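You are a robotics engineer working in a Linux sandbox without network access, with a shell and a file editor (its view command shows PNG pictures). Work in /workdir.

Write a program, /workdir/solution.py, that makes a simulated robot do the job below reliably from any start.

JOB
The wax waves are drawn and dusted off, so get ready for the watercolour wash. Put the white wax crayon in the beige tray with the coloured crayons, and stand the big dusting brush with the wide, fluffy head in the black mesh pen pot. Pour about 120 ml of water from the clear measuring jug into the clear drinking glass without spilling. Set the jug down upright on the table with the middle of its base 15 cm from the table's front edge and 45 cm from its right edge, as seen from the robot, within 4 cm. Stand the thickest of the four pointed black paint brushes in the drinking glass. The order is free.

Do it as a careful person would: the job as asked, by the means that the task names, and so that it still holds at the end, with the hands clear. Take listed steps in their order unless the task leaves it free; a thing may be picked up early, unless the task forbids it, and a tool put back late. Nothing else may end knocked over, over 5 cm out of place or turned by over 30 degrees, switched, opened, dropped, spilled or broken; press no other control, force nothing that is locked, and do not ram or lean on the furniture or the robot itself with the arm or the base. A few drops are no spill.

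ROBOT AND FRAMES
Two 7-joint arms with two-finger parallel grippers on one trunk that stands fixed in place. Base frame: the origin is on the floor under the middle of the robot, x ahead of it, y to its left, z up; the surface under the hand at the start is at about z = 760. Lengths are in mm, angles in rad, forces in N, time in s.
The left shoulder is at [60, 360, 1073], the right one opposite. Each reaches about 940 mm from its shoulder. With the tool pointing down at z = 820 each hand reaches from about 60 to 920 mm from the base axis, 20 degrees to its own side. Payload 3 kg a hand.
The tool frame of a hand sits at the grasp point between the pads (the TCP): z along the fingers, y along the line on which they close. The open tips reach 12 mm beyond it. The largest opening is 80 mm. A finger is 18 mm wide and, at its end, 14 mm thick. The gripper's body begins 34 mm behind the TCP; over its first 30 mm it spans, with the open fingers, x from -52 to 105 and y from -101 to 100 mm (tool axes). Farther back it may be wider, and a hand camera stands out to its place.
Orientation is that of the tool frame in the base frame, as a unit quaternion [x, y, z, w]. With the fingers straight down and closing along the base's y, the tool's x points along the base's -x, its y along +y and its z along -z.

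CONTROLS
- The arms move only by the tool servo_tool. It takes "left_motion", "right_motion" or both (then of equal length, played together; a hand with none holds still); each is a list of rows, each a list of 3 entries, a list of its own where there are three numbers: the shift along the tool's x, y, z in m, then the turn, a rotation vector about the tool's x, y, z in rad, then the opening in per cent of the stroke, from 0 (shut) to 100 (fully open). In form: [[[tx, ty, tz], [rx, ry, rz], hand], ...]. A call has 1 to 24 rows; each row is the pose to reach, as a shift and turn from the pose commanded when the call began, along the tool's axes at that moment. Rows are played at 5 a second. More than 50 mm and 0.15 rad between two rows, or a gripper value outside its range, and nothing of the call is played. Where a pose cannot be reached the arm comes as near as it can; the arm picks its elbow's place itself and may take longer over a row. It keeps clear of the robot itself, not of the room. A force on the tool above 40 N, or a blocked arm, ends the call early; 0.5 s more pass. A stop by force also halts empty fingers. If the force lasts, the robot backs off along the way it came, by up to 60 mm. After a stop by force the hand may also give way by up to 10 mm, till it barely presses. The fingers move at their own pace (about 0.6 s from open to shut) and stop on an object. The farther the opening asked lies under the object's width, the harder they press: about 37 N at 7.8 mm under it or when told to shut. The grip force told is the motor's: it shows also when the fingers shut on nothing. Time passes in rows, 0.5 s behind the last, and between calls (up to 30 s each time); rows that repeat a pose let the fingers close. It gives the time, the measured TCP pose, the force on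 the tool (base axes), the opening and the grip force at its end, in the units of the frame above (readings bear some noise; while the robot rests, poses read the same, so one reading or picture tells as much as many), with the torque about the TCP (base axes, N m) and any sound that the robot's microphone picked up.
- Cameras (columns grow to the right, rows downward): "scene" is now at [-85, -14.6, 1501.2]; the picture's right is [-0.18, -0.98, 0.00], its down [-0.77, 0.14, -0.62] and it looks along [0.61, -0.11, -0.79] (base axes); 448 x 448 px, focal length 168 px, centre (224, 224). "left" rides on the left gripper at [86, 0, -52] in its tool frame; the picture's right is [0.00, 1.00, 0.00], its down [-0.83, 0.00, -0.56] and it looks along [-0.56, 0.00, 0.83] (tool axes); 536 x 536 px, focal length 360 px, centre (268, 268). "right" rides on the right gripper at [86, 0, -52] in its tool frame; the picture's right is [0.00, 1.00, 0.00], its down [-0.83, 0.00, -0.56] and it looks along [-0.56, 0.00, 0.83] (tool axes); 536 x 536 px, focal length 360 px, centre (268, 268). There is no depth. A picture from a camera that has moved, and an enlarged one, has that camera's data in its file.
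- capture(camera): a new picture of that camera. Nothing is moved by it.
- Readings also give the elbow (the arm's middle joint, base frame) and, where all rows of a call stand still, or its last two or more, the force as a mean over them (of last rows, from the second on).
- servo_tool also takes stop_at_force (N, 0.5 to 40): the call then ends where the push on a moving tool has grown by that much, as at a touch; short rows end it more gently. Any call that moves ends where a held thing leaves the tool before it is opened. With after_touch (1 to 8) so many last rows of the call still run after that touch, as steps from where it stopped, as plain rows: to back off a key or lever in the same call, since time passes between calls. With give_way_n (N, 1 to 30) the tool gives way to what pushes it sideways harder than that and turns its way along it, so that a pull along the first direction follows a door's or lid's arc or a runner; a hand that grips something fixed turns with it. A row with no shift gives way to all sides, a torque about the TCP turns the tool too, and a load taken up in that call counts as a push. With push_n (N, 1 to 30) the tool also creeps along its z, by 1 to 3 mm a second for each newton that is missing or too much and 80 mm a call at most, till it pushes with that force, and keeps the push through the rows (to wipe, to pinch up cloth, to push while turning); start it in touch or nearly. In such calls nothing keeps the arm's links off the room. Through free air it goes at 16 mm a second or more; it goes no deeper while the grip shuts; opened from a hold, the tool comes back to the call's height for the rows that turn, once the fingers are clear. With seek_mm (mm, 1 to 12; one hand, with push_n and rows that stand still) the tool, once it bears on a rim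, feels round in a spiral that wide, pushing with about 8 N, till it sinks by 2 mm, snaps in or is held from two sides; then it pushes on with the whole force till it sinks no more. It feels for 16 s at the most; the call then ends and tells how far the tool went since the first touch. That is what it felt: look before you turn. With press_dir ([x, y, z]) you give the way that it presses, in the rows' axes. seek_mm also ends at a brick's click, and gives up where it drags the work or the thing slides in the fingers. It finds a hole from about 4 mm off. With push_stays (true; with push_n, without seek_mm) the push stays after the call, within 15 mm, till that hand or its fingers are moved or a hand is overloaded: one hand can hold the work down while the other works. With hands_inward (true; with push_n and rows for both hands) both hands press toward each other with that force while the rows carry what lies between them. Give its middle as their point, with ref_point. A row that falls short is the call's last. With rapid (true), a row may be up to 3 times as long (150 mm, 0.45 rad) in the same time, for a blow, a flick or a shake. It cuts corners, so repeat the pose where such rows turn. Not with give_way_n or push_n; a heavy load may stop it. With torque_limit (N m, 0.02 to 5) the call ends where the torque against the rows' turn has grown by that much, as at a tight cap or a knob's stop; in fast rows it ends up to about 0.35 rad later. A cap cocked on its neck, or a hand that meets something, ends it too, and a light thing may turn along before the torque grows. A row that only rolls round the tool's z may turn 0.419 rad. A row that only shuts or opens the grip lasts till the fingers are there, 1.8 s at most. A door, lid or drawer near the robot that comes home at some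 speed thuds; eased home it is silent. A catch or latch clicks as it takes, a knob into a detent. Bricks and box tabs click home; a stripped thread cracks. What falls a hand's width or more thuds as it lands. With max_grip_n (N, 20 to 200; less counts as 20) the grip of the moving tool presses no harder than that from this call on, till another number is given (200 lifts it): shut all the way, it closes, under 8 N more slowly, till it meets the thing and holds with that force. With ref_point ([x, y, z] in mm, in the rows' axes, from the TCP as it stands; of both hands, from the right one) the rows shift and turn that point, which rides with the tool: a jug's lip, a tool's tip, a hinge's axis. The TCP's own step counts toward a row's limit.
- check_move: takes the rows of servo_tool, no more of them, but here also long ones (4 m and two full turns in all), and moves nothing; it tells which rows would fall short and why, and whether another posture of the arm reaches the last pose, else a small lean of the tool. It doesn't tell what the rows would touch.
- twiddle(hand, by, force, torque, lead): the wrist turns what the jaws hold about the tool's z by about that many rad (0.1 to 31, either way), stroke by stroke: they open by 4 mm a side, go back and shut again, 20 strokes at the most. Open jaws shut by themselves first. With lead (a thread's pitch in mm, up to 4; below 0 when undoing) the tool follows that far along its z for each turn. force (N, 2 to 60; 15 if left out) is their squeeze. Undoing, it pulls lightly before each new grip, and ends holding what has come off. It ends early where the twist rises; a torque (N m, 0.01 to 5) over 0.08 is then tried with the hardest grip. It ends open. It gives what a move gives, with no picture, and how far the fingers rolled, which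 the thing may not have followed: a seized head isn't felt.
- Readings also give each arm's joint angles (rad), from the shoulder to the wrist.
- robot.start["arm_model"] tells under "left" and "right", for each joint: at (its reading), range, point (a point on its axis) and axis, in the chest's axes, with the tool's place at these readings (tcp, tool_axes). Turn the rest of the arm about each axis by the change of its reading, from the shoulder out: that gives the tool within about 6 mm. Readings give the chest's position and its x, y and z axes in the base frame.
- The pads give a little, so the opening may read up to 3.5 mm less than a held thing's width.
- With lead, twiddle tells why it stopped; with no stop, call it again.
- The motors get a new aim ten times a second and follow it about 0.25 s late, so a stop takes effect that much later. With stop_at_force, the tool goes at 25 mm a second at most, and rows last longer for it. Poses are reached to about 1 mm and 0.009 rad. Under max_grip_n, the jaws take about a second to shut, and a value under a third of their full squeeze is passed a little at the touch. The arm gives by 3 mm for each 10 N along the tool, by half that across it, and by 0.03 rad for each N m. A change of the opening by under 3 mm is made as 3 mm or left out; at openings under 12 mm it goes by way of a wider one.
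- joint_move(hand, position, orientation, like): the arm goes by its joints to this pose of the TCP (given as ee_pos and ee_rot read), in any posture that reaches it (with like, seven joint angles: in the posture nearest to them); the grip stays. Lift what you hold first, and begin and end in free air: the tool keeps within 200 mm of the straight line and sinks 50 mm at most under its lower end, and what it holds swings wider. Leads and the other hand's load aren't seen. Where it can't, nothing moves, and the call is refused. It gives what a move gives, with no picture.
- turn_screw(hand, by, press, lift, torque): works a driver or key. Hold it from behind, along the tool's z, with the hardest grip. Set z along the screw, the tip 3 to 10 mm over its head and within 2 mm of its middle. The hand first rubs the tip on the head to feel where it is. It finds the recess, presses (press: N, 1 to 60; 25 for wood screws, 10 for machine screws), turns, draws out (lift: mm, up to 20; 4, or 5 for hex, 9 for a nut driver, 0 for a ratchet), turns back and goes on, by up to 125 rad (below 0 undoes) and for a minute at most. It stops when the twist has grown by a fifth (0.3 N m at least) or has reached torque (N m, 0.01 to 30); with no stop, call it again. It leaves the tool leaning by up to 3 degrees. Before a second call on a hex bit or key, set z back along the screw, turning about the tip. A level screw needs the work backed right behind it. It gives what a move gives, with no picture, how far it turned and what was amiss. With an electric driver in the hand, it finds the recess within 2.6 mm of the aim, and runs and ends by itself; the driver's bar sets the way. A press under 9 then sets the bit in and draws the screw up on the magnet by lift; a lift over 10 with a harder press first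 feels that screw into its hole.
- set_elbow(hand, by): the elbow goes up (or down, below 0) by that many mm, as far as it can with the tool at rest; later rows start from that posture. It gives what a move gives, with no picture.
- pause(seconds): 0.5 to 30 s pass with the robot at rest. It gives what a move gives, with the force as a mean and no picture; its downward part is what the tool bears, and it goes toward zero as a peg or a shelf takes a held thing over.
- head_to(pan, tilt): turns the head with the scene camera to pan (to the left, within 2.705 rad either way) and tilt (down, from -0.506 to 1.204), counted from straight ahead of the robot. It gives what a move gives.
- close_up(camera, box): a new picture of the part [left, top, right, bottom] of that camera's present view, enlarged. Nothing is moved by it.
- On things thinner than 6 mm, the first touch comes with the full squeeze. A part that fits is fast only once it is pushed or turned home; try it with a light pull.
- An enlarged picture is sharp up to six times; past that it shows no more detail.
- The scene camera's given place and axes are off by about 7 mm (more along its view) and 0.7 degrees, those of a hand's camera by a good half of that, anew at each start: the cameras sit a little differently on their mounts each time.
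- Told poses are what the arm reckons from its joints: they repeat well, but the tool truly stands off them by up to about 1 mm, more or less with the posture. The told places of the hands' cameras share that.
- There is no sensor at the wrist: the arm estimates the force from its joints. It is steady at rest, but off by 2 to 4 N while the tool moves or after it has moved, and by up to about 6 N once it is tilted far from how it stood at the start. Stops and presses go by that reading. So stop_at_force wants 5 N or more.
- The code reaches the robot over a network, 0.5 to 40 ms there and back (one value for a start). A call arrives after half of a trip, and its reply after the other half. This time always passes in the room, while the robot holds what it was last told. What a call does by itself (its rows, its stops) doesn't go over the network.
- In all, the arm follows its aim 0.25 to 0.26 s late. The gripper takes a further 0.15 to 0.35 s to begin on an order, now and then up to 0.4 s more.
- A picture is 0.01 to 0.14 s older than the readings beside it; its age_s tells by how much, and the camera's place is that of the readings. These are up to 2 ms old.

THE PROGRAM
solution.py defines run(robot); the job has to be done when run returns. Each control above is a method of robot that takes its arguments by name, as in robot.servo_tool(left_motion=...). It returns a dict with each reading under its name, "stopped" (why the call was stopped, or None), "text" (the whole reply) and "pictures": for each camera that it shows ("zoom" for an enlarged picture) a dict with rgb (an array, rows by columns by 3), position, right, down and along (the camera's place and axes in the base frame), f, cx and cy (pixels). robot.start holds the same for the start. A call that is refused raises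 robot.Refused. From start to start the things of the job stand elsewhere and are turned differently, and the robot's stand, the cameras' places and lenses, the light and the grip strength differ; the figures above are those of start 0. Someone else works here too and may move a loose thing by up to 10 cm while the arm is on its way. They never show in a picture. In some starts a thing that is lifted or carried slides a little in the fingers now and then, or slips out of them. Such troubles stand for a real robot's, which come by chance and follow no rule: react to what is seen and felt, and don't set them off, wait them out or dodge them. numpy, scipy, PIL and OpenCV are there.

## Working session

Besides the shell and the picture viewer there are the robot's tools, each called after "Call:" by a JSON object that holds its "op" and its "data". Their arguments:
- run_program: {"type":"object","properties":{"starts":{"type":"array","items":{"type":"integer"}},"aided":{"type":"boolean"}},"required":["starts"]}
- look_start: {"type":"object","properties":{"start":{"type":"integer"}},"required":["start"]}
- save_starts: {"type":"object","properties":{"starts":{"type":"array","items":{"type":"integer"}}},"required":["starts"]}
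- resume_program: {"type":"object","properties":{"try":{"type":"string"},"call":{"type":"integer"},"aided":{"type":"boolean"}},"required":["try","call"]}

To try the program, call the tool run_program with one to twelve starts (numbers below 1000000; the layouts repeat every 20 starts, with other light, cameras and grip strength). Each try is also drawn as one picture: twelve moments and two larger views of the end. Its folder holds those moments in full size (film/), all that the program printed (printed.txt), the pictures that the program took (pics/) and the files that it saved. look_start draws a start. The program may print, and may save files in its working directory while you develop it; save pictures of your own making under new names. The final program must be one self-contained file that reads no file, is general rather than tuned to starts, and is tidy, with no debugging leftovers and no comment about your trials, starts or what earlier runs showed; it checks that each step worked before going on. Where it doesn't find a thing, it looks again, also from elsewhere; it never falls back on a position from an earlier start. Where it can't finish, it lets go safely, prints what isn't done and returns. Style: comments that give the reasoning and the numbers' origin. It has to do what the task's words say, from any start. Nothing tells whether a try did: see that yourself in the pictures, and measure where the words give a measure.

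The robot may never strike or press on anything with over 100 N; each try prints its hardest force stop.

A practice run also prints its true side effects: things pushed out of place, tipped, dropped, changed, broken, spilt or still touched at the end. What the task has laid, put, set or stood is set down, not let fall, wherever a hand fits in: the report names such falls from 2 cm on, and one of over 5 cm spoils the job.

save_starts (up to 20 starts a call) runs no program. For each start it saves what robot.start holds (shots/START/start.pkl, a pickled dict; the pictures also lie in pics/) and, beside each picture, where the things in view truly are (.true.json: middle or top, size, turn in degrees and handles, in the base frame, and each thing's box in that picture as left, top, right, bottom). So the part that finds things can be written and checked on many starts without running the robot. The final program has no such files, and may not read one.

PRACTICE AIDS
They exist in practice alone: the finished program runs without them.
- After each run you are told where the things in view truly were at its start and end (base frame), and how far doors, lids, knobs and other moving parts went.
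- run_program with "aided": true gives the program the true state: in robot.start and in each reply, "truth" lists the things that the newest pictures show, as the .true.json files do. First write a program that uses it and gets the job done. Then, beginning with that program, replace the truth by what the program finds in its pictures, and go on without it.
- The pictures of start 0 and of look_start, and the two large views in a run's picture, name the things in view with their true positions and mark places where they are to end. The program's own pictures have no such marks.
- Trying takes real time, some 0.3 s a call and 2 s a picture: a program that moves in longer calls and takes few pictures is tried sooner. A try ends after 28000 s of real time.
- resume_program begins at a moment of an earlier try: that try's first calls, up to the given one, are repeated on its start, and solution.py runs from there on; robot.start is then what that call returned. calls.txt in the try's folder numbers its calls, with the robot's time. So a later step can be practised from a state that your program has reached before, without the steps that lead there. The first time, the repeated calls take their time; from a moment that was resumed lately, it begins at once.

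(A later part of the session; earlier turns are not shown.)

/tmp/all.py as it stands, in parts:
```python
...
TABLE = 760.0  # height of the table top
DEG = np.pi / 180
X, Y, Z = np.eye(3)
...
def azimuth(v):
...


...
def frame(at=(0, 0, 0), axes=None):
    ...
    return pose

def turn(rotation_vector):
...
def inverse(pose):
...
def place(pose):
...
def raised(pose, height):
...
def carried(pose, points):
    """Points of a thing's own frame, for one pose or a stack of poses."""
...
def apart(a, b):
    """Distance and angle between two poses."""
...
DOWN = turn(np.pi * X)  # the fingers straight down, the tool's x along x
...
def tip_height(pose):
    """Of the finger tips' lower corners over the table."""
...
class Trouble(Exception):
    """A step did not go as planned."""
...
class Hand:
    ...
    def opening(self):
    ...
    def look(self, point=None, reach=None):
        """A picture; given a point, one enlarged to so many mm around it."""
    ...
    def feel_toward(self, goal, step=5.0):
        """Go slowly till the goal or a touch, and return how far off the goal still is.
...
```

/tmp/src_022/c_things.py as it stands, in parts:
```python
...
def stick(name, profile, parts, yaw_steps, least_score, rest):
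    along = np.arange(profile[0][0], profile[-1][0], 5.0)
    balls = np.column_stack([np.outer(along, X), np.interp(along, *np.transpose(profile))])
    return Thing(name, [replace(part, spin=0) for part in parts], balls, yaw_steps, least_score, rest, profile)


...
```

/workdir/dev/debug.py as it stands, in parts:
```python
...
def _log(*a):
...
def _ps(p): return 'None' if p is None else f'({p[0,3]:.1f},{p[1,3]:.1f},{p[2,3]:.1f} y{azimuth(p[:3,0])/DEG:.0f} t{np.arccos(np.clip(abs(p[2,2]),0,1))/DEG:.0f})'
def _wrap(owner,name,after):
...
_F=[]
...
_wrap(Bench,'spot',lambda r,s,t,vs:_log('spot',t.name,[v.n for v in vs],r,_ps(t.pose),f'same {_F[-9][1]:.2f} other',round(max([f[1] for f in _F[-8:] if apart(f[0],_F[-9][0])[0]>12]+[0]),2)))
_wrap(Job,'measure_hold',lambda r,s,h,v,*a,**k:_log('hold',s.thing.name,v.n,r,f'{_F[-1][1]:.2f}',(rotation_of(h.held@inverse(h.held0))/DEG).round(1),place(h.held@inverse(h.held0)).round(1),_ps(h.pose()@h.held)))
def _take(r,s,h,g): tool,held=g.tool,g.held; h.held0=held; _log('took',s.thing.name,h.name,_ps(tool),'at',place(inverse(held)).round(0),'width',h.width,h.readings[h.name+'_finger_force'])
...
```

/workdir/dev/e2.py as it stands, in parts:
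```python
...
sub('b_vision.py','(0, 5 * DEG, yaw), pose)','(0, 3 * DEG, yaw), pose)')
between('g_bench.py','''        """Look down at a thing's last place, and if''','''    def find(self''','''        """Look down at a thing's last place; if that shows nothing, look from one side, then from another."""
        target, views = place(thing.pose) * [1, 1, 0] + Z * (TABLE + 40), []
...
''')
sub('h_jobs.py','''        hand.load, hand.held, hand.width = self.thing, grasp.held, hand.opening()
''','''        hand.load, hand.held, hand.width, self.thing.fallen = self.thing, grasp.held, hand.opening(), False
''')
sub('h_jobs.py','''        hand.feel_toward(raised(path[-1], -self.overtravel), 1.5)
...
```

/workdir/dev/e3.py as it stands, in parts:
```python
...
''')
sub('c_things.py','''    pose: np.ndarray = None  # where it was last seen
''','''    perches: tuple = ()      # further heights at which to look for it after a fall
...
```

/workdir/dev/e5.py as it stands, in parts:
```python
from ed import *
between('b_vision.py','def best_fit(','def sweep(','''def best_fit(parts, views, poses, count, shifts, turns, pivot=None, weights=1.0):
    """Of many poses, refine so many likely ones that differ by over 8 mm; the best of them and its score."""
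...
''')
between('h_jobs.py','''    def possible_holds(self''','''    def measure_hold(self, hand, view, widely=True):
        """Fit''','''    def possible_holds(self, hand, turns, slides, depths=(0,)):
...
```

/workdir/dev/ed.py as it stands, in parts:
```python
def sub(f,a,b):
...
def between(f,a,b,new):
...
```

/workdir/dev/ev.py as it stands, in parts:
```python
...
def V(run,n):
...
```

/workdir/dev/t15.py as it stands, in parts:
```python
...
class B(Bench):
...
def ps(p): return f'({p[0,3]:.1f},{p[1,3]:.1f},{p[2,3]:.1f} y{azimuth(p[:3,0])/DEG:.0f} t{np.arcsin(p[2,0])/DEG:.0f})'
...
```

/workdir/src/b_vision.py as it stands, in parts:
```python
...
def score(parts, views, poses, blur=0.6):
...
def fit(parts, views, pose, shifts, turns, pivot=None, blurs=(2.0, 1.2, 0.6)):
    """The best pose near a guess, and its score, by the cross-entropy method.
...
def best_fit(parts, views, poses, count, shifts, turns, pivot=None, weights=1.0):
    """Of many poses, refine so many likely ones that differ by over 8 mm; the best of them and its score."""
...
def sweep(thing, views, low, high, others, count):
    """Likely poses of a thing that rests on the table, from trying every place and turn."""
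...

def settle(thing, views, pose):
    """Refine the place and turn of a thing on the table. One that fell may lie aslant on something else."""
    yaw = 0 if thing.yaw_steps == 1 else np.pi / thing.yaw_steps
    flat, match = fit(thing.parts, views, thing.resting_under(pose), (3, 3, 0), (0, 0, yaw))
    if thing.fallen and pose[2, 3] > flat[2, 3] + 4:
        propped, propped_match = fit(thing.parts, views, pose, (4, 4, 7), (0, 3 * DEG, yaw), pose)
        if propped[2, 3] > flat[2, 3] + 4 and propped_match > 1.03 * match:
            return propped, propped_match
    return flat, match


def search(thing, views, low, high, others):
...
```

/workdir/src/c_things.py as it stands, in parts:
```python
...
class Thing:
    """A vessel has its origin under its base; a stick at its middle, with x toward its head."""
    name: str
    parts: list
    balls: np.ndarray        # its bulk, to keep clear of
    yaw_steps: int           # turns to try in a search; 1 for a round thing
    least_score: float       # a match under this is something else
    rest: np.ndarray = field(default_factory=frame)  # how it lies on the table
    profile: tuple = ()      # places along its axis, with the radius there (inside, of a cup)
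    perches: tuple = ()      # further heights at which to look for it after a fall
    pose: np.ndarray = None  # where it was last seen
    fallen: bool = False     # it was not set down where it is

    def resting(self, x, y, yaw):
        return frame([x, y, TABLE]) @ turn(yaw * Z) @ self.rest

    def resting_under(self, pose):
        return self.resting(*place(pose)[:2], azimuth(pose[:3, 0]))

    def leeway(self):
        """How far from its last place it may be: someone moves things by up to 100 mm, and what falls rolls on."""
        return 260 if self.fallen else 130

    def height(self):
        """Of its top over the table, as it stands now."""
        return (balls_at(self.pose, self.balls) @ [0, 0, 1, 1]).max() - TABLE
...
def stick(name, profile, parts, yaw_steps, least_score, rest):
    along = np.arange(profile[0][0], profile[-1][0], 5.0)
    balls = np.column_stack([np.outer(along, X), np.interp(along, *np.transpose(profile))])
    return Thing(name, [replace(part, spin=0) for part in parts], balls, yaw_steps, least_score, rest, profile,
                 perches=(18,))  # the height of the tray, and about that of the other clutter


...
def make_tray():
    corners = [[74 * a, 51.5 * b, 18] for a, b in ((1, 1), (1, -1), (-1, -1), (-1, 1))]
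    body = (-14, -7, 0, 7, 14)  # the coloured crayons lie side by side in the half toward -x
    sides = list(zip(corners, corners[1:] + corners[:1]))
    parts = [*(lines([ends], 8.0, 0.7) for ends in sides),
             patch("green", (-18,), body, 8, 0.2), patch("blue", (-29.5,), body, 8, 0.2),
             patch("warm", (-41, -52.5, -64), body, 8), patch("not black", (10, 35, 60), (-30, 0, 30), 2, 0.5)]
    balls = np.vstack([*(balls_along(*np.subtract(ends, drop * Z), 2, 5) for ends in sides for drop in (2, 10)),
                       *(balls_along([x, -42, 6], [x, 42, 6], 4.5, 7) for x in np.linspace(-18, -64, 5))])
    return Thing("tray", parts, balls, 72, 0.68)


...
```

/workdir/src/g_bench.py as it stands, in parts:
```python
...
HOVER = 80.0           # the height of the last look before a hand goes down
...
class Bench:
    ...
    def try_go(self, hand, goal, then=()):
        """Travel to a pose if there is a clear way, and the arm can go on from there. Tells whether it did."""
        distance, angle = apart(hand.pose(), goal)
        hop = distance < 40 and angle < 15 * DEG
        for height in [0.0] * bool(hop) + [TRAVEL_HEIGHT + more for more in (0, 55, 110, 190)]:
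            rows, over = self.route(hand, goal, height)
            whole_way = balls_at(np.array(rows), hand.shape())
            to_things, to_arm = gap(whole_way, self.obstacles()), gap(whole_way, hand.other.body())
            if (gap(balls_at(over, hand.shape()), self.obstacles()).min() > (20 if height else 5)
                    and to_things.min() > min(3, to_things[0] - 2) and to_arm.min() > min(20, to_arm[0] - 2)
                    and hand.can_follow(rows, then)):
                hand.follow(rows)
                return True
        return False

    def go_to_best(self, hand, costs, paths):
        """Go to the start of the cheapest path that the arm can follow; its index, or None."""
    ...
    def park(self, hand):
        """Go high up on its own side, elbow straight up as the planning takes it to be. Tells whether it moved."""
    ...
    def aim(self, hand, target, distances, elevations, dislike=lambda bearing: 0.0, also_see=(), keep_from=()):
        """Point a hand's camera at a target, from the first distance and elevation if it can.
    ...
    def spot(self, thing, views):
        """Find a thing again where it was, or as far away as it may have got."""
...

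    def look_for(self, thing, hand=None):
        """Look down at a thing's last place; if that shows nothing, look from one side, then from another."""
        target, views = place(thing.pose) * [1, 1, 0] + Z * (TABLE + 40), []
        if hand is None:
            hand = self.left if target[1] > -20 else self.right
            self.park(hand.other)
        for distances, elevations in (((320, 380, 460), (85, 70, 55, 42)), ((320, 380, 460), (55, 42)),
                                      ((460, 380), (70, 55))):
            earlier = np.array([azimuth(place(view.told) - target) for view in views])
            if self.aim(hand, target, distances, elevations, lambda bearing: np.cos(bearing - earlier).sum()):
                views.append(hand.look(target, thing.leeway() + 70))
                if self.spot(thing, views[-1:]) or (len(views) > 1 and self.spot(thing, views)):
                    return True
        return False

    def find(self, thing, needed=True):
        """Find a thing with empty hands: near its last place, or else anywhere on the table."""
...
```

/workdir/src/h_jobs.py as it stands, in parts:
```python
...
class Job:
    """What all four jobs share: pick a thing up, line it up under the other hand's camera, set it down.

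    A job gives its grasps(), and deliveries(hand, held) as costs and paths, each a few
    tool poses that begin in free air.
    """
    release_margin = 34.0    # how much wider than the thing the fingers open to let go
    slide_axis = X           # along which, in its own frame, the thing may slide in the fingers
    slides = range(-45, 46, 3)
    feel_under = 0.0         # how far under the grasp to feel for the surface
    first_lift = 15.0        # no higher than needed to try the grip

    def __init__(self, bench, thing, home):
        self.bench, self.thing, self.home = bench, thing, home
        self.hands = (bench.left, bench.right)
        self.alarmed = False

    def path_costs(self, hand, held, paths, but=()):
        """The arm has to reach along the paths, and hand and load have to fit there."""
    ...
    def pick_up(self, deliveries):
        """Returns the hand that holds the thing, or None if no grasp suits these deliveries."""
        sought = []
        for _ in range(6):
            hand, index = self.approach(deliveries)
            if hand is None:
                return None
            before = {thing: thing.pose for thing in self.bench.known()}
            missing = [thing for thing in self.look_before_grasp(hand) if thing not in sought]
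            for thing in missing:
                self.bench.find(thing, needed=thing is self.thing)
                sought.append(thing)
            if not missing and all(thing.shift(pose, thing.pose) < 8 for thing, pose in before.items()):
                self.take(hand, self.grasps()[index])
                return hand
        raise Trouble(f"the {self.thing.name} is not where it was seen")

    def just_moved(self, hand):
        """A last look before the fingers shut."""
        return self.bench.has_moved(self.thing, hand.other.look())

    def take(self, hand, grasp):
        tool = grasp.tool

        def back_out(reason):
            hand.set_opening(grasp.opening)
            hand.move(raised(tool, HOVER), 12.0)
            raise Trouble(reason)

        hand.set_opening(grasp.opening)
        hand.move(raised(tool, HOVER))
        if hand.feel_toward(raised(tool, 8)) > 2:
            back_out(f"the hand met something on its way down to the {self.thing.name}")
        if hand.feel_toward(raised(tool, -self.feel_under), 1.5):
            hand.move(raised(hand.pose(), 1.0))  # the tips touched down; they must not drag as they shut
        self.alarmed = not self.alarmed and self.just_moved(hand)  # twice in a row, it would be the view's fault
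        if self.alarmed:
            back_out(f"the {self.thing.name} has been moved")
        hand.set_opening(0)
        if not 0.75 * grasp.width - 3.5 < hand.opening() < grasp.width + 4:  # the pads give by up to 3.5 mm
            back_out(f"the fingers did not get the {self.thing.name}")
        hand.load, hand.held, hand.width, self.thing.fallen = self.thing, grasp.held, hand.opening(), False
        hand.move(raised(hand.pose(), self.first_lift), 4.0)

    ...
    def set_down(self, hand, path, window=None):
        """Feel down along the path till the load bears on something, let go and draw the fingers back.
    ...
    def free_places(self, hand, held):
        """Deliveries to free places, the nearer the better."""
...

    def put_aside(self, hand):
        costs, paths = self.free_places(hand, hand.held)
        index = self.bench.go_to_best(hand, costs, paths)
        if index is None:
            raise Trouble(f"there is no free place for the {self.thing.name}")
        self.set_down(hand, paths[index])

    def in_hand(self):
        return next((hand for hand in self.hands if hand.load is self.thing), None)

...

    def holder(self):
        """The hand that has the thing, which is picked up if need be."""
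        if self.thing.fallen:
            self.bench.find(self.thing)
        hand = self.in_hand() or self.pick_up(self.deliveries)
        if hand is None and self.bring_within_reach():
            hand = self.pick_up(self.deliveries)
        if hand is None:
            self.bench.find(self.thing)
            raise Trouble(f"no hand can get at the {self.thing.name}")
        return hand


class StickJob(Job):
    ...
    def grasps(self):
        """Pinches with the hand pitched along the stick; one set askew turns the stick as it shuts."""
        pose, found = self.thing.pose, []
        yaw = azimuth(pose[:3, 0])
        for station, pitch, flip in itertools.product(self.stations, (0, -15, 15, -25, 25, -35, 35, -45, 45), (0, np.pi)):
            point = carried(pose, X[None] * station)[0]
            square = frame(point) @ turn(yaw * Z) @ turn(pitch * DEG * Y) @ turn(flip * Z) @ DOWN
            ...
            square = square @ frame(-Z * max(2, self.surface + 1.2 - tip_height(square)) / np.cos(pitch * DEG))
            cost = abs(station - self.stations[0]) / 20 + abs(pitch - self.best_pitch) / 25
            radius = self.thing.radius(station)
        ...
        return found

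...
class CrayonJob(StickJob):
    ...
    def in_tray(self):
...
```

```bash
cd /workdir/dev; cat > e6.py <<'E'
from ed import *
between('b_vision.py','def settle(thing, views, pose):',None,'''def settle(thing, views, pose):
    """Refine the place and turn of a thing at rest."""
    return fit(thing.parts, views, thing.resting_under(pose),
               (3, 3, 0), (0, 0, 0 if thing.yaw_steps == 1 else np.pi / thing.yaw_steps))


def search(thing, views, low, high, others):
    """The best match for a thing in a part of the table that no other thing explains, and its score."""
    matches = [settle(thing, views, pose) for pose in sweep(thing, views, low, high, others, 8)]
    return max(matches, key=lambda match: match[1], default=(None, 0.0))
''')
between('c_things.py','''    perches: tuple''','''    def resting_under''','''    pose: np.ndarray = None  # where it was last seen
    fallen: bool = False     # and not found since
    perch: np.ndarray = field(default_factory=frame)  # how something under it lifts and tilts it

    def resting(self, x, y, yaw):
        return frame([x, y, TABLE]) @ turn(yaw * Z) @ self.rest @ self.perch

''')
sub('c_things.py',''', rest, profile,
                 perches=(18,))  # the height of the tray, and about that of the other clutter
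''',''', rest, profile)
''')
sub('c_things.py','for drop in (2, 10))','for drop in (5, 12))')
sub('h_jobs.py','''        hand.load, hand.held, hand.width, self.thing.fallen = self.thing, grasp.held, hand.opening(), False
''','''        hand.load, hand.held, hand.width = self.thing, grasp.held, hand.opening()
        self.thing.fallen, self.thing.perch = False, frame()
''')
sub('c_things.py','''    fallen: bool = False     # and not found since
''','''    fallen: bool = False     # it was not set down where it is
''')
sub('h_jobs.py','''        if self.thing.fallen:
            self.bench.find(self.thing)
        hand = self.in_hand() or''','''        if self.thing.fallen:
            self.find_fallen()
        hand = self.in_hand() or''')
sub('h_jobs.py','''    def holder(self):''','''    def find_fallen(self):
        self.bench.find(self.thing)

    def holder(self):''')
sub('h_jobs.py','''    def just_moved(self, hand):
        """Moved lengthwise''','''    def find_fallen(self):
        """It may have come to lie aslant on something else, which takes a view from either side to tell."""
        bench, thing = self.bench, self.thing
        bench.find(thing)
        middle, yaw = place(thing.pose), azimuth(thing.pose[:3, 0])
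        hand = bench.hand_near(middle)
        views = [hand.look(middle, 160) for side in (1, -1) if bench.aim(
            hand, middle, (320, 380, 460), (65, 78, 52), lambda bearing: 3 * side * np.sin(bearing - yaw))]
        if len(views) == 2:
            fit_perch(thing, views)

    def just_moved(self, hand):
        """Moved lengthwise''')
sub('g_bench.py','''        if hand is None:
            hand = self.left if target[1] > -20 else self.right
            self.park(hand.other)
''','''        hand = hand or self.hand_near(target)
''')
sub('g_bench.py','''    def look_for(self''','''    def hand_near(self, point):
        """The hand on that side of the table, with the other one out of its way."""
        hand = self.left if point[1] > -20 else self.right
        self.park(hand.other)
        return hand

    def look_for(self''')
open('/workdir/src/b_vision.py','a').write('''

def fit_perch(thing, views):
    """Find how high and how steeply a stick lies near its place, from the views of two sides."""
    around = place(thing.pose)[:2]
    poses = [pose @ turn(pitch * DEG * Y) for lift in range(0, 41, 8) for pose in sweep(
        replace(thing, perch=frame(lift * Z)), views, around - 40, around + 40, [], 2) for pitch in range(-15, 16, 3)]
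    pose, match = best_fit(thing.parts, views, np.array(poses), 4, (3, 2, 3), (0, 2 * DEG, 2 * DEG))
    if match >= 0.9 * thing.least_score:  # the clutter under it spoils its outline
        thing.perch = thing.perch @ inverse(thing.resting_under(pose)) @ pose
        thing.pose = pose
''')
sub('h_jobs.py','''        if self.thing.fallen:
            bench.find(self.thing)
            if self.in_tray():
                return
''','''        if self.thing.fallen and self.in_tray():
            self.find_fallen()
            if self.in_tray() and self.pick_up(self.deliveries) is None:  # it lies where no finger fits
                return
''')
E
python e6.py; cat > t15b.py <<'E'
from t15 import *
for run,name,first,ns in [('022_start14','brush',54,[54,55]),('022_start1','duster',35,[34,35]),('023_start4','crayon',10,[10,11]),('023_start4','crayon',13,[13,14]),('023_start12','crayon',10,[10,11]),('023_start12','duster',23,[23,24]),('022_start5','duster',23,[23,24]),('023_start16','duster',23,[23,24]),('023_start16','duster',33,[33,34])]:
    vs=[V(run,n) for n in ns]; b=B()
    for t in b.things: t.pose=vs[0].poses[t.name]
    t=getattr(b,name); t.fallen=True; r=b.spot(t,[V(run,first)]); print(run,name,r,ps(t.pose),score(t.parts,vs[:1],t.pose[None]),end=' -> '); t0=time.time(); fit_perch(t,vs)
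    print(ps(t.pose),ps(t.resting_under(t.pose)),score(t.parts,vs,t.pose[None]),f'{time.time()-t0:.1f}s', 'base',round(np.linalg.norm(place(vs[0].told)-place(vs[1].told))))
E
python t15b.py
```

```text
022_start14 brush True (556.4,242.3,766.0 y125 t0) [0.93] -> (551.3,238.9,783.3 y125 t-0) (551.3,238.9,783.3 y125 t-0) [0.9] 1.9s base 213
022_start1 duster True (633.7,555.2,770.0 y32 t3) [0.69] -> (632.6,552.5,771.6 y31 t3) (632.6,552.5,771.6 y31 t3) [1.] 1.8s base 217
023_start4 crayon True (413.2,24.3,767.0 y87 t0) [0.85] -> (413.4,26.3,785.4 y88 t10) (413.4,26.3,785.4 y88 t10) [0.88] 1.9s base 2
023_start4 crayon True (414.8,25.7,767.0 y87 t0) [0.85] -> (413.6,25.3,776.6 y88 t-14) (413.6,25.3,776.6 y88 t-14) [0.86] 1.8s base 2
023_start12 crayon True (786.1,204.3,767.0 y93 t0) [0.92] -> (786.2,203.8,775.5 y94 t15) (786.2,203.8,775.5 y94 t15) [0.94] 1.8s base 2
023_start12 duster True (463.8,371.6,770.0 y-101 t3) [0.95] -> (465.0,373.5,777.8 y-101 t-0) (465.0,373.5,777.8 y-101 t-0) [0.93] 1.7s base 87
022_start5 duster True (485.8,195.5,770.0 y152 t3) [0.87] -> (489.1,197.9,785.6 y154 t-4) (489.1,197.9,785.6 y154 t-4) [0.84] 1.6s base 372
023_start16 duster True (483.3,223.6,770.0 y150 t3) [0.9] -> (485.0,222.6,776.0 y150 t3) (485.0,222.6,776.0 y150 t3) [0.86] 1.8s base 261
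023_start16 duster True (504.9,223.8,770.0 y166 t3) [0.84] -> (499.2,224.2,775.7 y166 t9) (499.2,224.2,775.7 y166 t9) [0.83] 1.8s base 399
```

```bash
cd /workdir/dev; cat > e7.py <<'E'
from ed import *
sub('h_jobs.py','''        if len(views) == 2:
''','''        if len(views) == 2 and apart(views[0].told, views[1].told)[0] > 120:
''')
between('h_jobs.py','''            point = carried(pose, X[None] * station)[0]''','''            cost = abs(station''','''            point, lift = carried(pose, X[None] * station)[0], carried(self.thing.perch, X[None] * station)[0, 2]
            square = frame(point) @ turn(yaw * Z) @ turn(pitch * DEG * Y) @ turn(flip * Z) @ DOWN
            tips_clear = self.surface + max(0, lift - 2) + 1.2  # a little more than the arm errs
            square = square @ frame(-Z * max(2, tips_clear - tip_height(square)) / np.cos(pitch * DEG))
''')
sub('h_jobs.py','''        if hand.feel_toward(raised(tool, -self.feel_under), 1.5):''','''        if hand.feel_toward(raised(tool, -self.feel_under if tip_height(tool) < 10 else 0), 1.5):''')
sub('h_jobs.py','''# how far under the grasp to feel for the surface''','''# how far under a low grasp to feel for the surface''')
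sub('g_bench.py','to_things[0] - 2)','to_things[0] - 6)')
between('h_jobs.py','''    def put_aside(self''','''    def in_hand(self''','''    def put_aside(self, hand):
        """Onto a free place, or else back where it was taken."""
        costs, paths = self.free_places(hand, hand.held)
        index, way_back = self.bench.go_to_best(hand, costs, paths), [raised(self.taken_at, HOVER), self.taken_at]
        if index is None and not self.bench.try_go(hand, way_back[0]):
            raise Trouble(f"there is no free place for the {self.thing.name}")
        self.set_down(hand, way_back if index is None else paths[index])

''')
sub('h_jobs.py','''        self.thing.fallen, self.thing.perch = False, frame()
''','''        self.taken_at, self.thing.fallen, self.thing.perch = hand.pose(), False, frame()
''')
sub('h_jobs.py','''        self.alarmed = False
''','''        self.alarmed = False
        self.taken_at = None
''')
E
python e7.py
python - <<'E'
s=open('/workdir/dev/debug.py').read()
s=s.replace("_wrap(Job,'measure_hold',lambda r,s,h,v,*a,**k:_log('hold',s.thing.name,v.n,r,f'{_F[-1][1]:.2f}'","_G=[(0,0)]\n_wrap(None,'best_fit',lambda r,*a,**k:_G.append(r))\n_wrap(None,'fit_perch',lambda r,t,vs:_log('perch',t.name,[v.n for v in vs],round(_G[-1][1],2),_ps(t.pose)))\n_wrap(Job,'measure_hold',lambda r,s,h,v,*a,**k:_log('hold',s.thing.name,v.n,r,f'{_G[-1][1]:.2f}'")
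open('/workdir/dev/debug.py','w').write(s)
E
./mk.sh; python t8.py 0 3 0, | cut -c1-200
```

```text
1901 solution.py
0 [162, 68]| l s-5 t15 o50 [0.7, 0.1, 3.0]| l s50 t25 o28 [3.1, 0.8, 2.6]| r s79 t0 o80.0 [0.3, 0.0, 0.4] A300 cam45[0.0, 4.9]| l s-25 t25 o50 [0.0, 0.0, 1.7] 5s
1 [151, 133]| l s7 t35 o50 [1.6, 0.2, 1.7]| l s48 t0 o50 [6.6, 1.9, 5.3]| r s79 t0 o80.0 [2.4, 0.7, 0.6] A165 cam75[0.2, 5.1]| l s-25 t25 o50 [1.7, 0.0, 1.7] 7s
2 [60, 63]| l s1 t15 o50 [0.7, 0.1, 3.5]| l s40 t25 o50 [1.7, 1.3, 2.9]| r s79 t0 o80.0 [0.2, 0.0, 1.5] A270 cam45[0.0, 4.9]| l s-70 t25 o50 [2.9, 0.0, 2.0] 5s
```

Call:
{"op": "run_program", "data": {"starts": [200,201,202,203,204,205,206,207]}}

```text
start 200: the program ran to its end; ended at 500 s after 257 calls; force stops 0; side effects: none; picture: runs/024_start200/film.png
truly, at the start (base frame, mm): white wax crayon middle [786.0, 155.0, 768.0], turned 93.0 degrees; crayon tray top [469.0, 221.0, 762.0], turned 151.0 degrees; soft dusting brush middle [346.0, 239.0, 770.0], turned -92.0 degrees; pen pot top [590.0, 390.0, 764.0], turned -90.0 degrees; measuring jug middle [465.0, -300.0, 832.0], turned -87.0 degrees; brush glass middle [434.0, 66.0, 806.0], turned -30.0 degrees; front of the craft table top [455.0, 100.0, 760.0], turned -90.0 degrees; thick paint brush middle [632.0, 86.0, 766.0], turned 81.0 degrees; brush glass top [434.0, 66.0, 772.0], turned -30.0 degrees; mixing flap middle [668.0, -71.0, 771.0], turned to 180.0 degrees (shut 0.0, open 180.0); pen pot middle [590.0, 390.0, 809.0], turned -90.0 degrees; brown paint pan middle [705.0, -127.0, 766.0], turned -101.0 degrees; dark indigo paint pan middle [708.0, -111.0, 766.0], turned -101.0 degrees; pink paint pan middle [711.0, -95.0, 766.0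], turned -101.0 degrees; orange pan of yellow paint middle [715.0, -73.0, 766.0], turned -101.0 degrees; dark violet paint pan middle [719.0, -54.0, 766.0], turned -101.0 degrees
truly, at the end (base frame, mm): white wax crayon middle [443.0, 238.0, 766.0], turned 98.0 degrees; crayon tray top [469.0, 221.0, 762.0], turned 151.0 degrees; soft dusting brush middle [570.0, 390.0, 849.0], turned -180.0 degrees; pen pot top [590.0, 390.0, 764.0], turned -90.0 degrees; measuring jug middle [473.0, -183.0, 832.0], turned 65.0 degrees; brush glass middle [434.0, 66.0, 806.0], turned -30.0 degrees; thick paint brush middle [397.0, 70.0, 862.0], turned -3.0 degrees; pen pot middle [590.0, 390.0, 809.0], turned -90.0 degrees
truly, parts that move: mixing flap turns from 0 (shut) to 180 (open) degrees: 180 at the start, 180 to 180 on the way, 180 at the end; watercolour tin lid turns from 0 (shut) to 180 (open) degrees: 180 at the start, 180 to 180 on the way, 180 at the end; heat tool switch slides from 0 (shut) to 12 (open) mm: 0 at the start, 0 to 0 on the way, 0 at the end; pan clip slides from 0 (shut) to 1 (open) mm: -0.1 at the start, -0.1 to -0.1 on the way, -0.1 at the end
Trouble: the dusting brush slipped out of the fingers.
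The glass holds about 137 ml.
The jug stands 148 mm from the front edge and 454 mm from the right one.
Trouble: the thick paint brush slipped out of the fingers.
The jug stands 147 mm from the front edge and 455 mm from the right one.
All done.

start 201: the program ran to its end; ended at 438 s after 222 calls; force stops 0; side effects: none; picture: runs/024_start201/film.png
truly, at the start (base frame, mm): white wax crayon middle [736.0, 105.0, 768.0], turned 93.0 degrees; crayon tray top [394.0, 397.0, 762.0], turned -124.0 degrees; soft dusting brush middle [313.0, -13.0, 770.0], turned 112.0 degrees; pen pot top [540.0, 340.0, 764.0], turned -90.0 degrees; measuring jug middle [383.0, -194.0, 832.0], turned 5.0 degrees; brush glass middle [388.0, 224.0, 806.0], turned 85.0 degrees; front of the craft table top [405.0, 50.0, 760.0], turned -90.0 degrees; thick paint brush middle [535.0, 38.0, 766.0], turned -74.0 degrees; pen pot middle [540.0, 340.0, 809.0], turned -90.0 degrees; fine paint brush middle [672.0, 273.0, 763.0], turned 4.0 degrees; blue wax crayon middle [411.0, 421.0, 766.0], turned -33.0 degrees; red wax crayon middle [417.0, 431.0, 766.0], turned -34.0 degrees; green wax crayon middle [404.0, 412.0, 766.0], turned -34.0 degrees; orange wax crayon middle [423.0, 440.0, 766.0], turned -33.0 degrees; yellow wax crayon middle [430.0, 450.0, 766.0], turned -34.0 degrees; crayon tray middle [394.0, 397.0, 769.0], turned -124.0 degrees
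truly, at the end (base frame, mm): white wax crayon middle [378.0, 369.0, 766.0], turned 108.0 degrees; crayon tray top [394.0, 397.0, 762.0], turned -124.0 degrees; soft dusting brush middle [558.0, 350.0, 849.0], turned 29.0 degrees; measuring jug middle [420.0, -234.0, 832.0], turned 90.0 degrees; brush glass middle [388.0, 224.0, 806.0], turned 85.0 degrees; front of the craft table top [405.0, 50.0, 760.0], turned -90.0 degrees; thick paint brush middle [351.0, 218.0, 862.0], turned 1.0 degrees; yellow wax crayon middle [430.0, 450.0, 766.0], turned -34.0 degrees; orange wax crayon middle [423.0, 440.0, 766.0], turned -33.0 degrees; red wax crayon middle [417.0, 431.0, 766.0], turned -34.0 degrees; blue wax crayon middle [411.0, 421.0, 766.0], turned -33.0 degrees; green wax crayon middle [404.0, 412.0, 766.0], turned -34.0 degrees; crayon tray middle [394.0, 397.0, 769.0], turned -124.0 degrees; pen pot middle [540.0, 340.0, 809.0], turned -90.0 degrees; roll of paper tape middle [595.0, -460.0, 766.0], turned -90.0 degrees
truly, parts that move: mixing flap turns from 0 (shut) to 180 (open) degrees: 180 at the start, 180 to 180 on the way, 180 at the end; heat tool switch slides from 0 (shut) to 12 (open) mm: 0 at the start, 0 to 0 on the way, 0 at the end
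The glass holds about 119 ml.
The jug stands 149 mm from the front edge and 450 mm from the right one.
The jug stands 152 mm from the front edge and 449 mm from the right one.
All done.

start 202: the program ran to its end; ended at 388 s after 200 calls; force stops 0; side effects: none; picture: runs/024_start202/film.png
truly, at the start (base frame, mm): white wax crayon middle [786.0, 105.0, 768.0], turned 93.0 degrees; crayon tray top [510.0, 157.0, 762.0], turned -79.0 degrees; soft dusting brush middle [381.0, 286.0, 770.0], turned 91.0 degrees; pen pot top [590.0, 340.0, 764.0], turned -90.0 degrees; measuring jug middle [502.0, -167.0, 832.0], turned -113.0 degrees; brush glass middle [354.0, 86.0, 806.0], turned -6.0 degrees; front of the craft table top [455.0, 50.0, 760.0], turned -90.0 degrees; thick paint brush middle [605.0, 130.0, 766.0], turned 86.0 degrees; brush glass top [354.0, 86.0, 772.0], turned -6.0 degrees; mixing flap middle [668.0, -121.0, 771.0], turned to 180.0 degrees (shut 0.0, open 180.0); brown paint pan middle [705.0, -177.0, 766.0], turned -101.0 degrees; dark indigo paint pan middle [708.0, -161.0, 766.0], turned -101.0 degrees; pink paint pan middle [711.0, -145.0, 766.0], turned -101.0 degrees; orange pan of yellow paint middle [715.0, -123.0, 766.0], turned -101.0 degrees; dark violet paint pan middle [719.0, -104.0, 766.0], turned -101.0 degrees; crimson paint pan middle [723.0, -83.0, 766.0], turned -101.0 degrees
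truly, at the end (base frame, mm): white wax crayon middle [516.0, 128.0, 766.0], turned 49.0 degrees; crayon tray top [510.0, 157.0, 762.0], turned -79.0 degrees; soft dusting brush middle [570.0, 343.0, 850.0], turned 165.0 degrees; measuring jug middle [472.0, -264.0, 832.0], turned -89.0 degrees; brush glass middle [354.0, 86.0, 806.0], turned -6.0 degrees; front of the craft table top [455.0, 50.0, 760.0], turned -90.0 degrees; thick paint brush middle [320.0, 73.0, 861.0], turned 20.0 degrees
truly, parts that move: mixing flap turns from 0 (shut) to 180 (open) degrees: 180 at the start, 180 to 180 on the way, 180 at the end; watercolour tin lid turns from 0 (shut) to 180 (open) degrees: 180 at the start, 180 to 180 on the way, 180 at the end
The glass holds about 126 ml.
The jug stands 151 mm from the front edge and 449 mm from the right one.
The jug stands 152 mm from the front edge and 449 mm from the right one.
All done.

start 203: the program ran to its end; ended at 519 s after 260 calls; force stops 0; side effects: none; picture: runs/024_start203/film.png
truly, at the start (base frame, mm): white wax crayon middle [736.0, 5.0, 768.0], turned 93.0 degrees; crayon tray top [344.0, 272.0, 762.0], turned -69.0 degrees; soft dusting brush middle [347.0, -41.0, 770.0], turned 68.0 degrees; pen pot top [528.0, 253.0, 764.0], turned -165.0 degrees; measuring jug middle [393.0, -295.0, 832.0], turned 72.0 degrees; brush glass middle [477.0, -46.0, 806.0], turned 32.0 degrees; front of the craft table top [405.0, -50.0, 760.0], turned -90.0 degrees; thick paint brush middle [562.0, -9.0, 766.0], turned -86.0 degrees; pen pot middle [528.0, 253.0, 809.0], turned -165.0 degrees; fine paint brush middle [672.0, 173.0, 763.0], turned 4.0 degrees; thin paint brush middle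 [692.0, 165.0, 764.0], turned 7.0 degrees; medium paint brush middle [701.0, 184.0, 765.0], turned 0.0 degrees; mixing flap middle [618.0, -221.0, 771.0], turned to 180.0 degrees (shut 0.0, open 180.0); narrow brush towel middle [711.0, 178.0, 760.0], its own corners [[596.0, 216.0, 760.0], [598.0, 136.0, 760.0], [827.0, 141.0, 762.0], [825.0, 220.0, 761.0]], 100% lying open; brown paint pan middle [655.0, -277.0, 766.0], turned -101.0 degrees; dark indigo paint pan middle [658.0, -261.0, 766.0], turned -101.0 degrees
truly, at the end (base frame, mm): white wax crayon middle [355.0, 242.0, 766.0], turned -17.0 degrees; crayon tray top [344.0, 272.0, 762.0], turned -69.0 degrees; soft dusting brush middle [509.0, 258.0, 849.0], turned 165.0 degrees; pen pot top [528.0, 253.0, 764.0], turned -165.0 degrees; measuring jug middle [438.0, -352.0, 832.0], turned -1.0 degrees; brush glass middle [477.0, -46.0, 806.0], turned 32.0 degrees; front of the craft table top [405.0, -50.0, 760.0], turned -90.0 degrees; thick paint brush middle [443.0, -32.0, 862.0], turned -18.0 degrees; roll of paper tape middle [595.0, -560.0, 766.0], turned -90.0 degrees
truly, parts that move: mixing flap turns from 0 (shut) to 180 (open) degrees: 180 at the start, 180 to 180 on the way, 180 at the end
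The glass holds about 120 ml.
The jug stands 152 mm from the front edge and 446 mm from the right one.
The jug stands 153 mm from the front edge and 445 mm from the right one.
All done.

start 204: the program ran to its end; ended at 403 s after 206 calls; force stops 0; side effects: none; picture: runs/024_start204/film.png
truly, at the start (base frame, mm): white wax crayon middle [686.0, 55.0, 768.0], turned 93.0 degrees; crayon tray top [346.0, 40.0, 762.0], turned -40.0 degrees; soft dusting brush middle [329.0, 284.0, 770.0], turned -12.0 degrees; pen pot top [475.0, 401.0, 764.0], turned 104.0 degrees; measuring jug middle [430.0, -230.0, 832.0], turned -155.0 degrees; brush glass middle [261.0, -115.0, 806.0], turned 106.0 degrees; front of the craft table top [355.0, 0.0, 760.0], turned -90.0 degrees; thick paint brush middle [537.0, 67.0, 766.0], turned 73.0 degrees; mixing flap middle [568.0, -171.0, 771.0], turned to 180.0 degrees (shut 0.0, open 180.0); brown paint pan middle [605.0, -227.0, 766.0], turned -101.0 degrees; dark indigo paint pan middle [608.0, -211.0, 766.0], turned -101.0 degrees; pink paint pan middle [611.0, -195.0, 766.0], turned -101.0 degrees; orange pan of yellow paint middle [615.0, -172.0, 766.0], turned -101.0 degrees; pen pot middle [475.0, 401.0, 809.0], turned 104.0 degrees; dark green paint pan middle [640.0, -232.0, 766.0], turned -101.0 degrees; red paint pan middle [643.0, -212.0, 766.0], turned -101.0 degrees
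truly, at the end (base frame, mm): white wax crayon middle [367.0, 22.0, 766.0], turned 88.0 degrees; crayon tray top [346.0, 40.0, 762.0], turned -40.0 degrees; soft dusting brush middle [455.0, 401.0, 850.0], turned -177.0 degrees; pen pot top [475.0, 401.0, 764.0], turned 105.0 degrees; measuring jug middle [384.0, -293.0, 832.0], turned -1.0 degrees; brush glass middle [261.0, -115.0, 806.0], turned 106.0 degrees; front of the craft table top [355.0, 0.0, 760.0], turned -90.0 degrees; thick paint brush middle [229.0, -133.0, 861.0], turned 29.0 degrees; pen pot middle [475.0, 401.0, 809.0], turned 105.0 degrees; roll of paper tape middle [545.0, -510.0, 766.0], turned -90.0 degrees; heat tool switch middle [669.0, -603.0, 815.0], slid to 0.0 (shut 0.0, open 12.0); flat greeting card middle [590.0, 530.0, 760.0], turned -93.0 degrees
truly, parts that move: mixing flap turns from 0 (shut) to 180 (open) degrees: 180 at the start, 180 to 180 on the way, 180 at the end; heat tool switch slides from 0 (shut) to 12 (open) mm: 0 at the start, 0 to 0 on the way, 0 at the end
The glass holds about 131 ml.
The jug stands 149 mm from the front edge and 453 mm from the right one.
The jug stands 147 mm from the front edge and 456 mm from the right one.
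All done.

start 205: the program ran to its end; ended at 485 s after 252 calls; force stops 0; side effects: none; picture: runs/024_start205/film.png
truly, at the start (base frame, mm): white wax crayon middle [786.0, 5.0, 768.0], turned 93.0 degrees; crayon tray top [447.0, 237.0, 762.0], turned 66.0 degrees; soft dusting brush middle [362.0, 15.0, 770.0], turned 104.0 degrees; pen pot top [590.0, 240.0, 764.0], turned -90.0 degrees; measuring jug middle [413.0, -336.0, 832.0], turned -39.0 degrees; brush glass middle [481.0, -13.0, 806.0], turned 151.0 degrees; front of the craft table top [455.0, -50.0, 760.0], turned -90.0 degrees; thick paint brush middle [603.0, -34.0, 766.0], turned 75.0 degrees; pen pot middle [590.0, 240.0, 809.0], turned -90.0 degrees; mixing flap middle [668.0, -221.0, 771.0], turned to 180.0 degrees (shut 0.0, open 180.0); brown paint pan middle [705.0, -277.0, 766.0], turned -101.0 degrees; green wax crayon middle [440.0, 221.0, 766.0], turned 156.0 degrees; blue wax crayon middle [435.0, 210.0, 766.0], turned 158.0 degrees; crayon tray middle [447.0, 237.0, 769.0], turned 66.0 degrees; dark indigo paint pan middle [708.0, -261.0, 766.0], turned -101.0 degrees; red wax crayon middle [431.0, 199.0, 766.0], turned 156.0 degrees
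truly, at the end (base frame, mm): white wax crayon middle [460.0, 264.0, 766.0], turned 118.0 degrees; crayon tray top [447.0, 237.0, 762.0], turned 66.0 degrees; soft dusting brush middle [571.0, 254.0, 849.0], turned 169.0 degrees; pen pot top [591.0, 248.0, 764.0], turned -89.0 degrees; measuring jug middle [486.0, -356.0, 832.0], turned -26.0 degrees; brush glass middle [481.0, -13.0, 806.0], turned 151.0 degrees; front of the craft table top [455.0, -50.0, 760.0], turned -90.0 degrees; thick paint brush middle [447.0, -26.0, 861.0], turned 22.0 degrees
truly, parts that move: mixing flap turns from 0 (shut) to 180 (open) degrees: 180 at the start, 180 to 180 on the way, 180 at the end; pan clip slides from 0 (shut) to 1 (open) mm: -0.1 at the start, -0.1 to -0.1 on the way, -0.1 at the end; watercolour tin lid turns from 0 (shut) to 180 (open) degrees: 180 at the start, 180 to 180 on the way, 180 at the end
The glass holds about 119 ml.
The jug stands 154 mm from the front edge and 447 mm from the right one.
Trouble: the left arm was stopped: stopped in row 2 (left hand): the held thing left the tool; the commanded pose is now the measured one.
The jug stands 152 mm from the front edge and 449 mm from the right one.
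All done.

start 206: the program ran to its end; ended at 410 s after 207 calls; force stops 0; side effects: none; picture: runs/024_start206/film.png
truly, at the start (base frame, mm): white wax crayon middle [736.0, 55.0, 768.0], turned 93.0 degrees; crayon tray top [471.0, 125.0, 762.0], turned 80.0 degrees; soft dusting brush middle [310.0, 237.0, 770.0], turned 73.0 degrees; pen pot top [540.0, 290.0, 764.0], turned -90.0 degrees; measuring jug middle [477.0, -374.0, 832.0], turned 6.0 degrees; brush glass middle [491.0, -71.0, 806.0], turned -146.0 degrees; front of the craft table top [405.0, 0.0, 760.0], turned -90.0 degrees; thick paint brush middle [570.0, 99.0, 766.0], turned -90.0 degrees; pen pot middle [540.0, 290.0, 809.0], turned -90.0 degrees; mixing flap middle [618.0, -171.0, 771.0], turned to 180.0 degrees (shut 0.0, open 180.0); brown paint pan middle [655.0, -227.0, 766.0], turned -101.0 degrees; dark indigo paint pan middle [658.0, -211.0, 766.0], turned -101.0 degrees; pink paint pan middle [661.0, -195.0, 766.0], turned -101.0 degrees; orange pan of yellow paint middle [665.0, -172.0, 766.0], turned -101.0 degrees; dark green paint pan middle [690.0, -232.0, 766.0], turned -101.0 degrees; red paint pan middle [693.0, -212.0, 766.0], turned -101.0 degrees
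truly, at the end (base frame, mm): white wax crayon middle [474.0, 155.0, 766.0], turned 133.0 degrees; crayon tray top [471.0, 125.0, 762.0], turned 80.0 degrees; soft dusting brush middle [520.0, 289.0, 849.0], turned -179.0 degrees; measuring jug middle [434.0, -309.0, 832.0], turned -34.0 degrees; brush glass middle [491.0, -71.0, 806.0], turned -146.0 degrees; front of the craft table top [405.0, 0.0, 760.0], turned -90.0 degrees; thick paint brush middle [454.0, -77.0, 862.0], turned 3.0 degrees; roll of paper tape middle [595.0, -510.0, 766.0], turned -90.0 degrees
truly, parts that move: mixing flap turns from 0 (shut) to 180 (open) degrees: 180 at the start, 180 to 180 on the way, 180 at the end; heat tool switch slides from 0 (shut) to 12 (open) mm: 0 at the start, 0 to 0 on the way, 0 at the end; watercolour tin lid turns from 0 (shut) to 180 (open) degrees: 180 at the start, 180 to 180 on the way, 180 at the end
The glass holds about 124 ml.
The jug stands 150 mm from the front edge and 449 mm from the right one.
The jug stands 150 mm from the front edge and 447 mm from the right one.
All done.

start 207: the program ran to its end; ended at 421 s after 222 calls; force stops 0; side effects: none; picture: runs/024_start207/film.png
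truly, at the start (base frame, mm): white wax crayon middle [736.0, 155.0, 768.0], turned 93.0 degrees; crayon tray top [468.0, 276.0, 762.0], turned -99.0 degrees; soft dusting brush middle [297.0, 120.0, 770.0], turned -84.0 degrees; pen pot top [529.0, 434.0, 764.0], turned 86.0 degrees; measuring jug middle [384.0, -183.0, 832.0], turned 170.0 degrees; brush glass middle [443.0, 85.0, 806.0], turned -166.0 degrees; front of the craft table top [405.0, 100.0, 760.0], turned -90.0 degrees; thick paint brush middle [569.0, 70.0, 766.0], turned -104.0 degrees; brown paint pan middle [655.0, -127.0, 766.0], turned -101.0 degrees; dark indigo paint pan middle [658.0, -111.0, 766.0], turned -101.0 degrees; dark green paint pan middle [690.0, -132.0, 766.0], turned -101.0 degrees; pink paint pan middle [661.0, -95.0, 766.0], turned -101.0 degrees; red paint pan middle [693.0, -112.0, 766.0], turned -101.0 degrees; mixing flap middle [618.0, -71.0, 771.0], turned to 180.0 degrees (shut 0.0, open 180.0); olive pan of lemon paint middle [697.0, -95.0, 766.0], turned -101.0 degrees; orange pan of yellow paint middle [665.0, -72.0, 766.0], turned -101.0 degrees
truly, at the end (base frame, mm): white wax crayon middle [462.0, 247.0, 766.0], turned 133.0 degrees; crayon tray top [468.0, 276.0, 762.0], turned -99.0 degrees; soft dusting brush middle [508.0, 437.0, 849.0], turned 174.0 degrees; pen pot top [529.0, 434.0, 764.0], turned 86.0 degrees; measuring jug middle [411.0, -188.0, 832.0], turned 146.0 degrees; brush glass middle [443.0, 85.0, 806.0], turned -166.0 degrees; front of the craft table top [405.0, 100.0, 760.0], turned -90.0 degrees; thick paint brush middle [407.0, 77.0, 861.0], turned 14.0 degrees; brush glass top [443.0, 85.0, 772.0], turned -166.0 degrees; pen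 pot middle [529.0, 434.0, 809.0], turned 86.0 degrees
truly, parts that move: mixing flap turns from 0 (shut) to 180 (open) degrees: 180 at the start, 180 to 180 on the way, 180 at the end; heat tool switch slides from 0 (shut) to 12 (open) mm: 0 at the start, 0 to 0 on the way, 0 at the end; pan clip slides from 0 (shut) to 1 (open) mm: -0.1 at the start, -0.1 to -0.1 on the way, -0.1 at the end
The glass holds about 121 ml.
The jug stands 151 mm from the front edge and 452 mm from the right one.
Trouble: the thick paint brush has been moved.
The jug stands 154 mm from the front edge and 451 mm from the right one.
All done.
```

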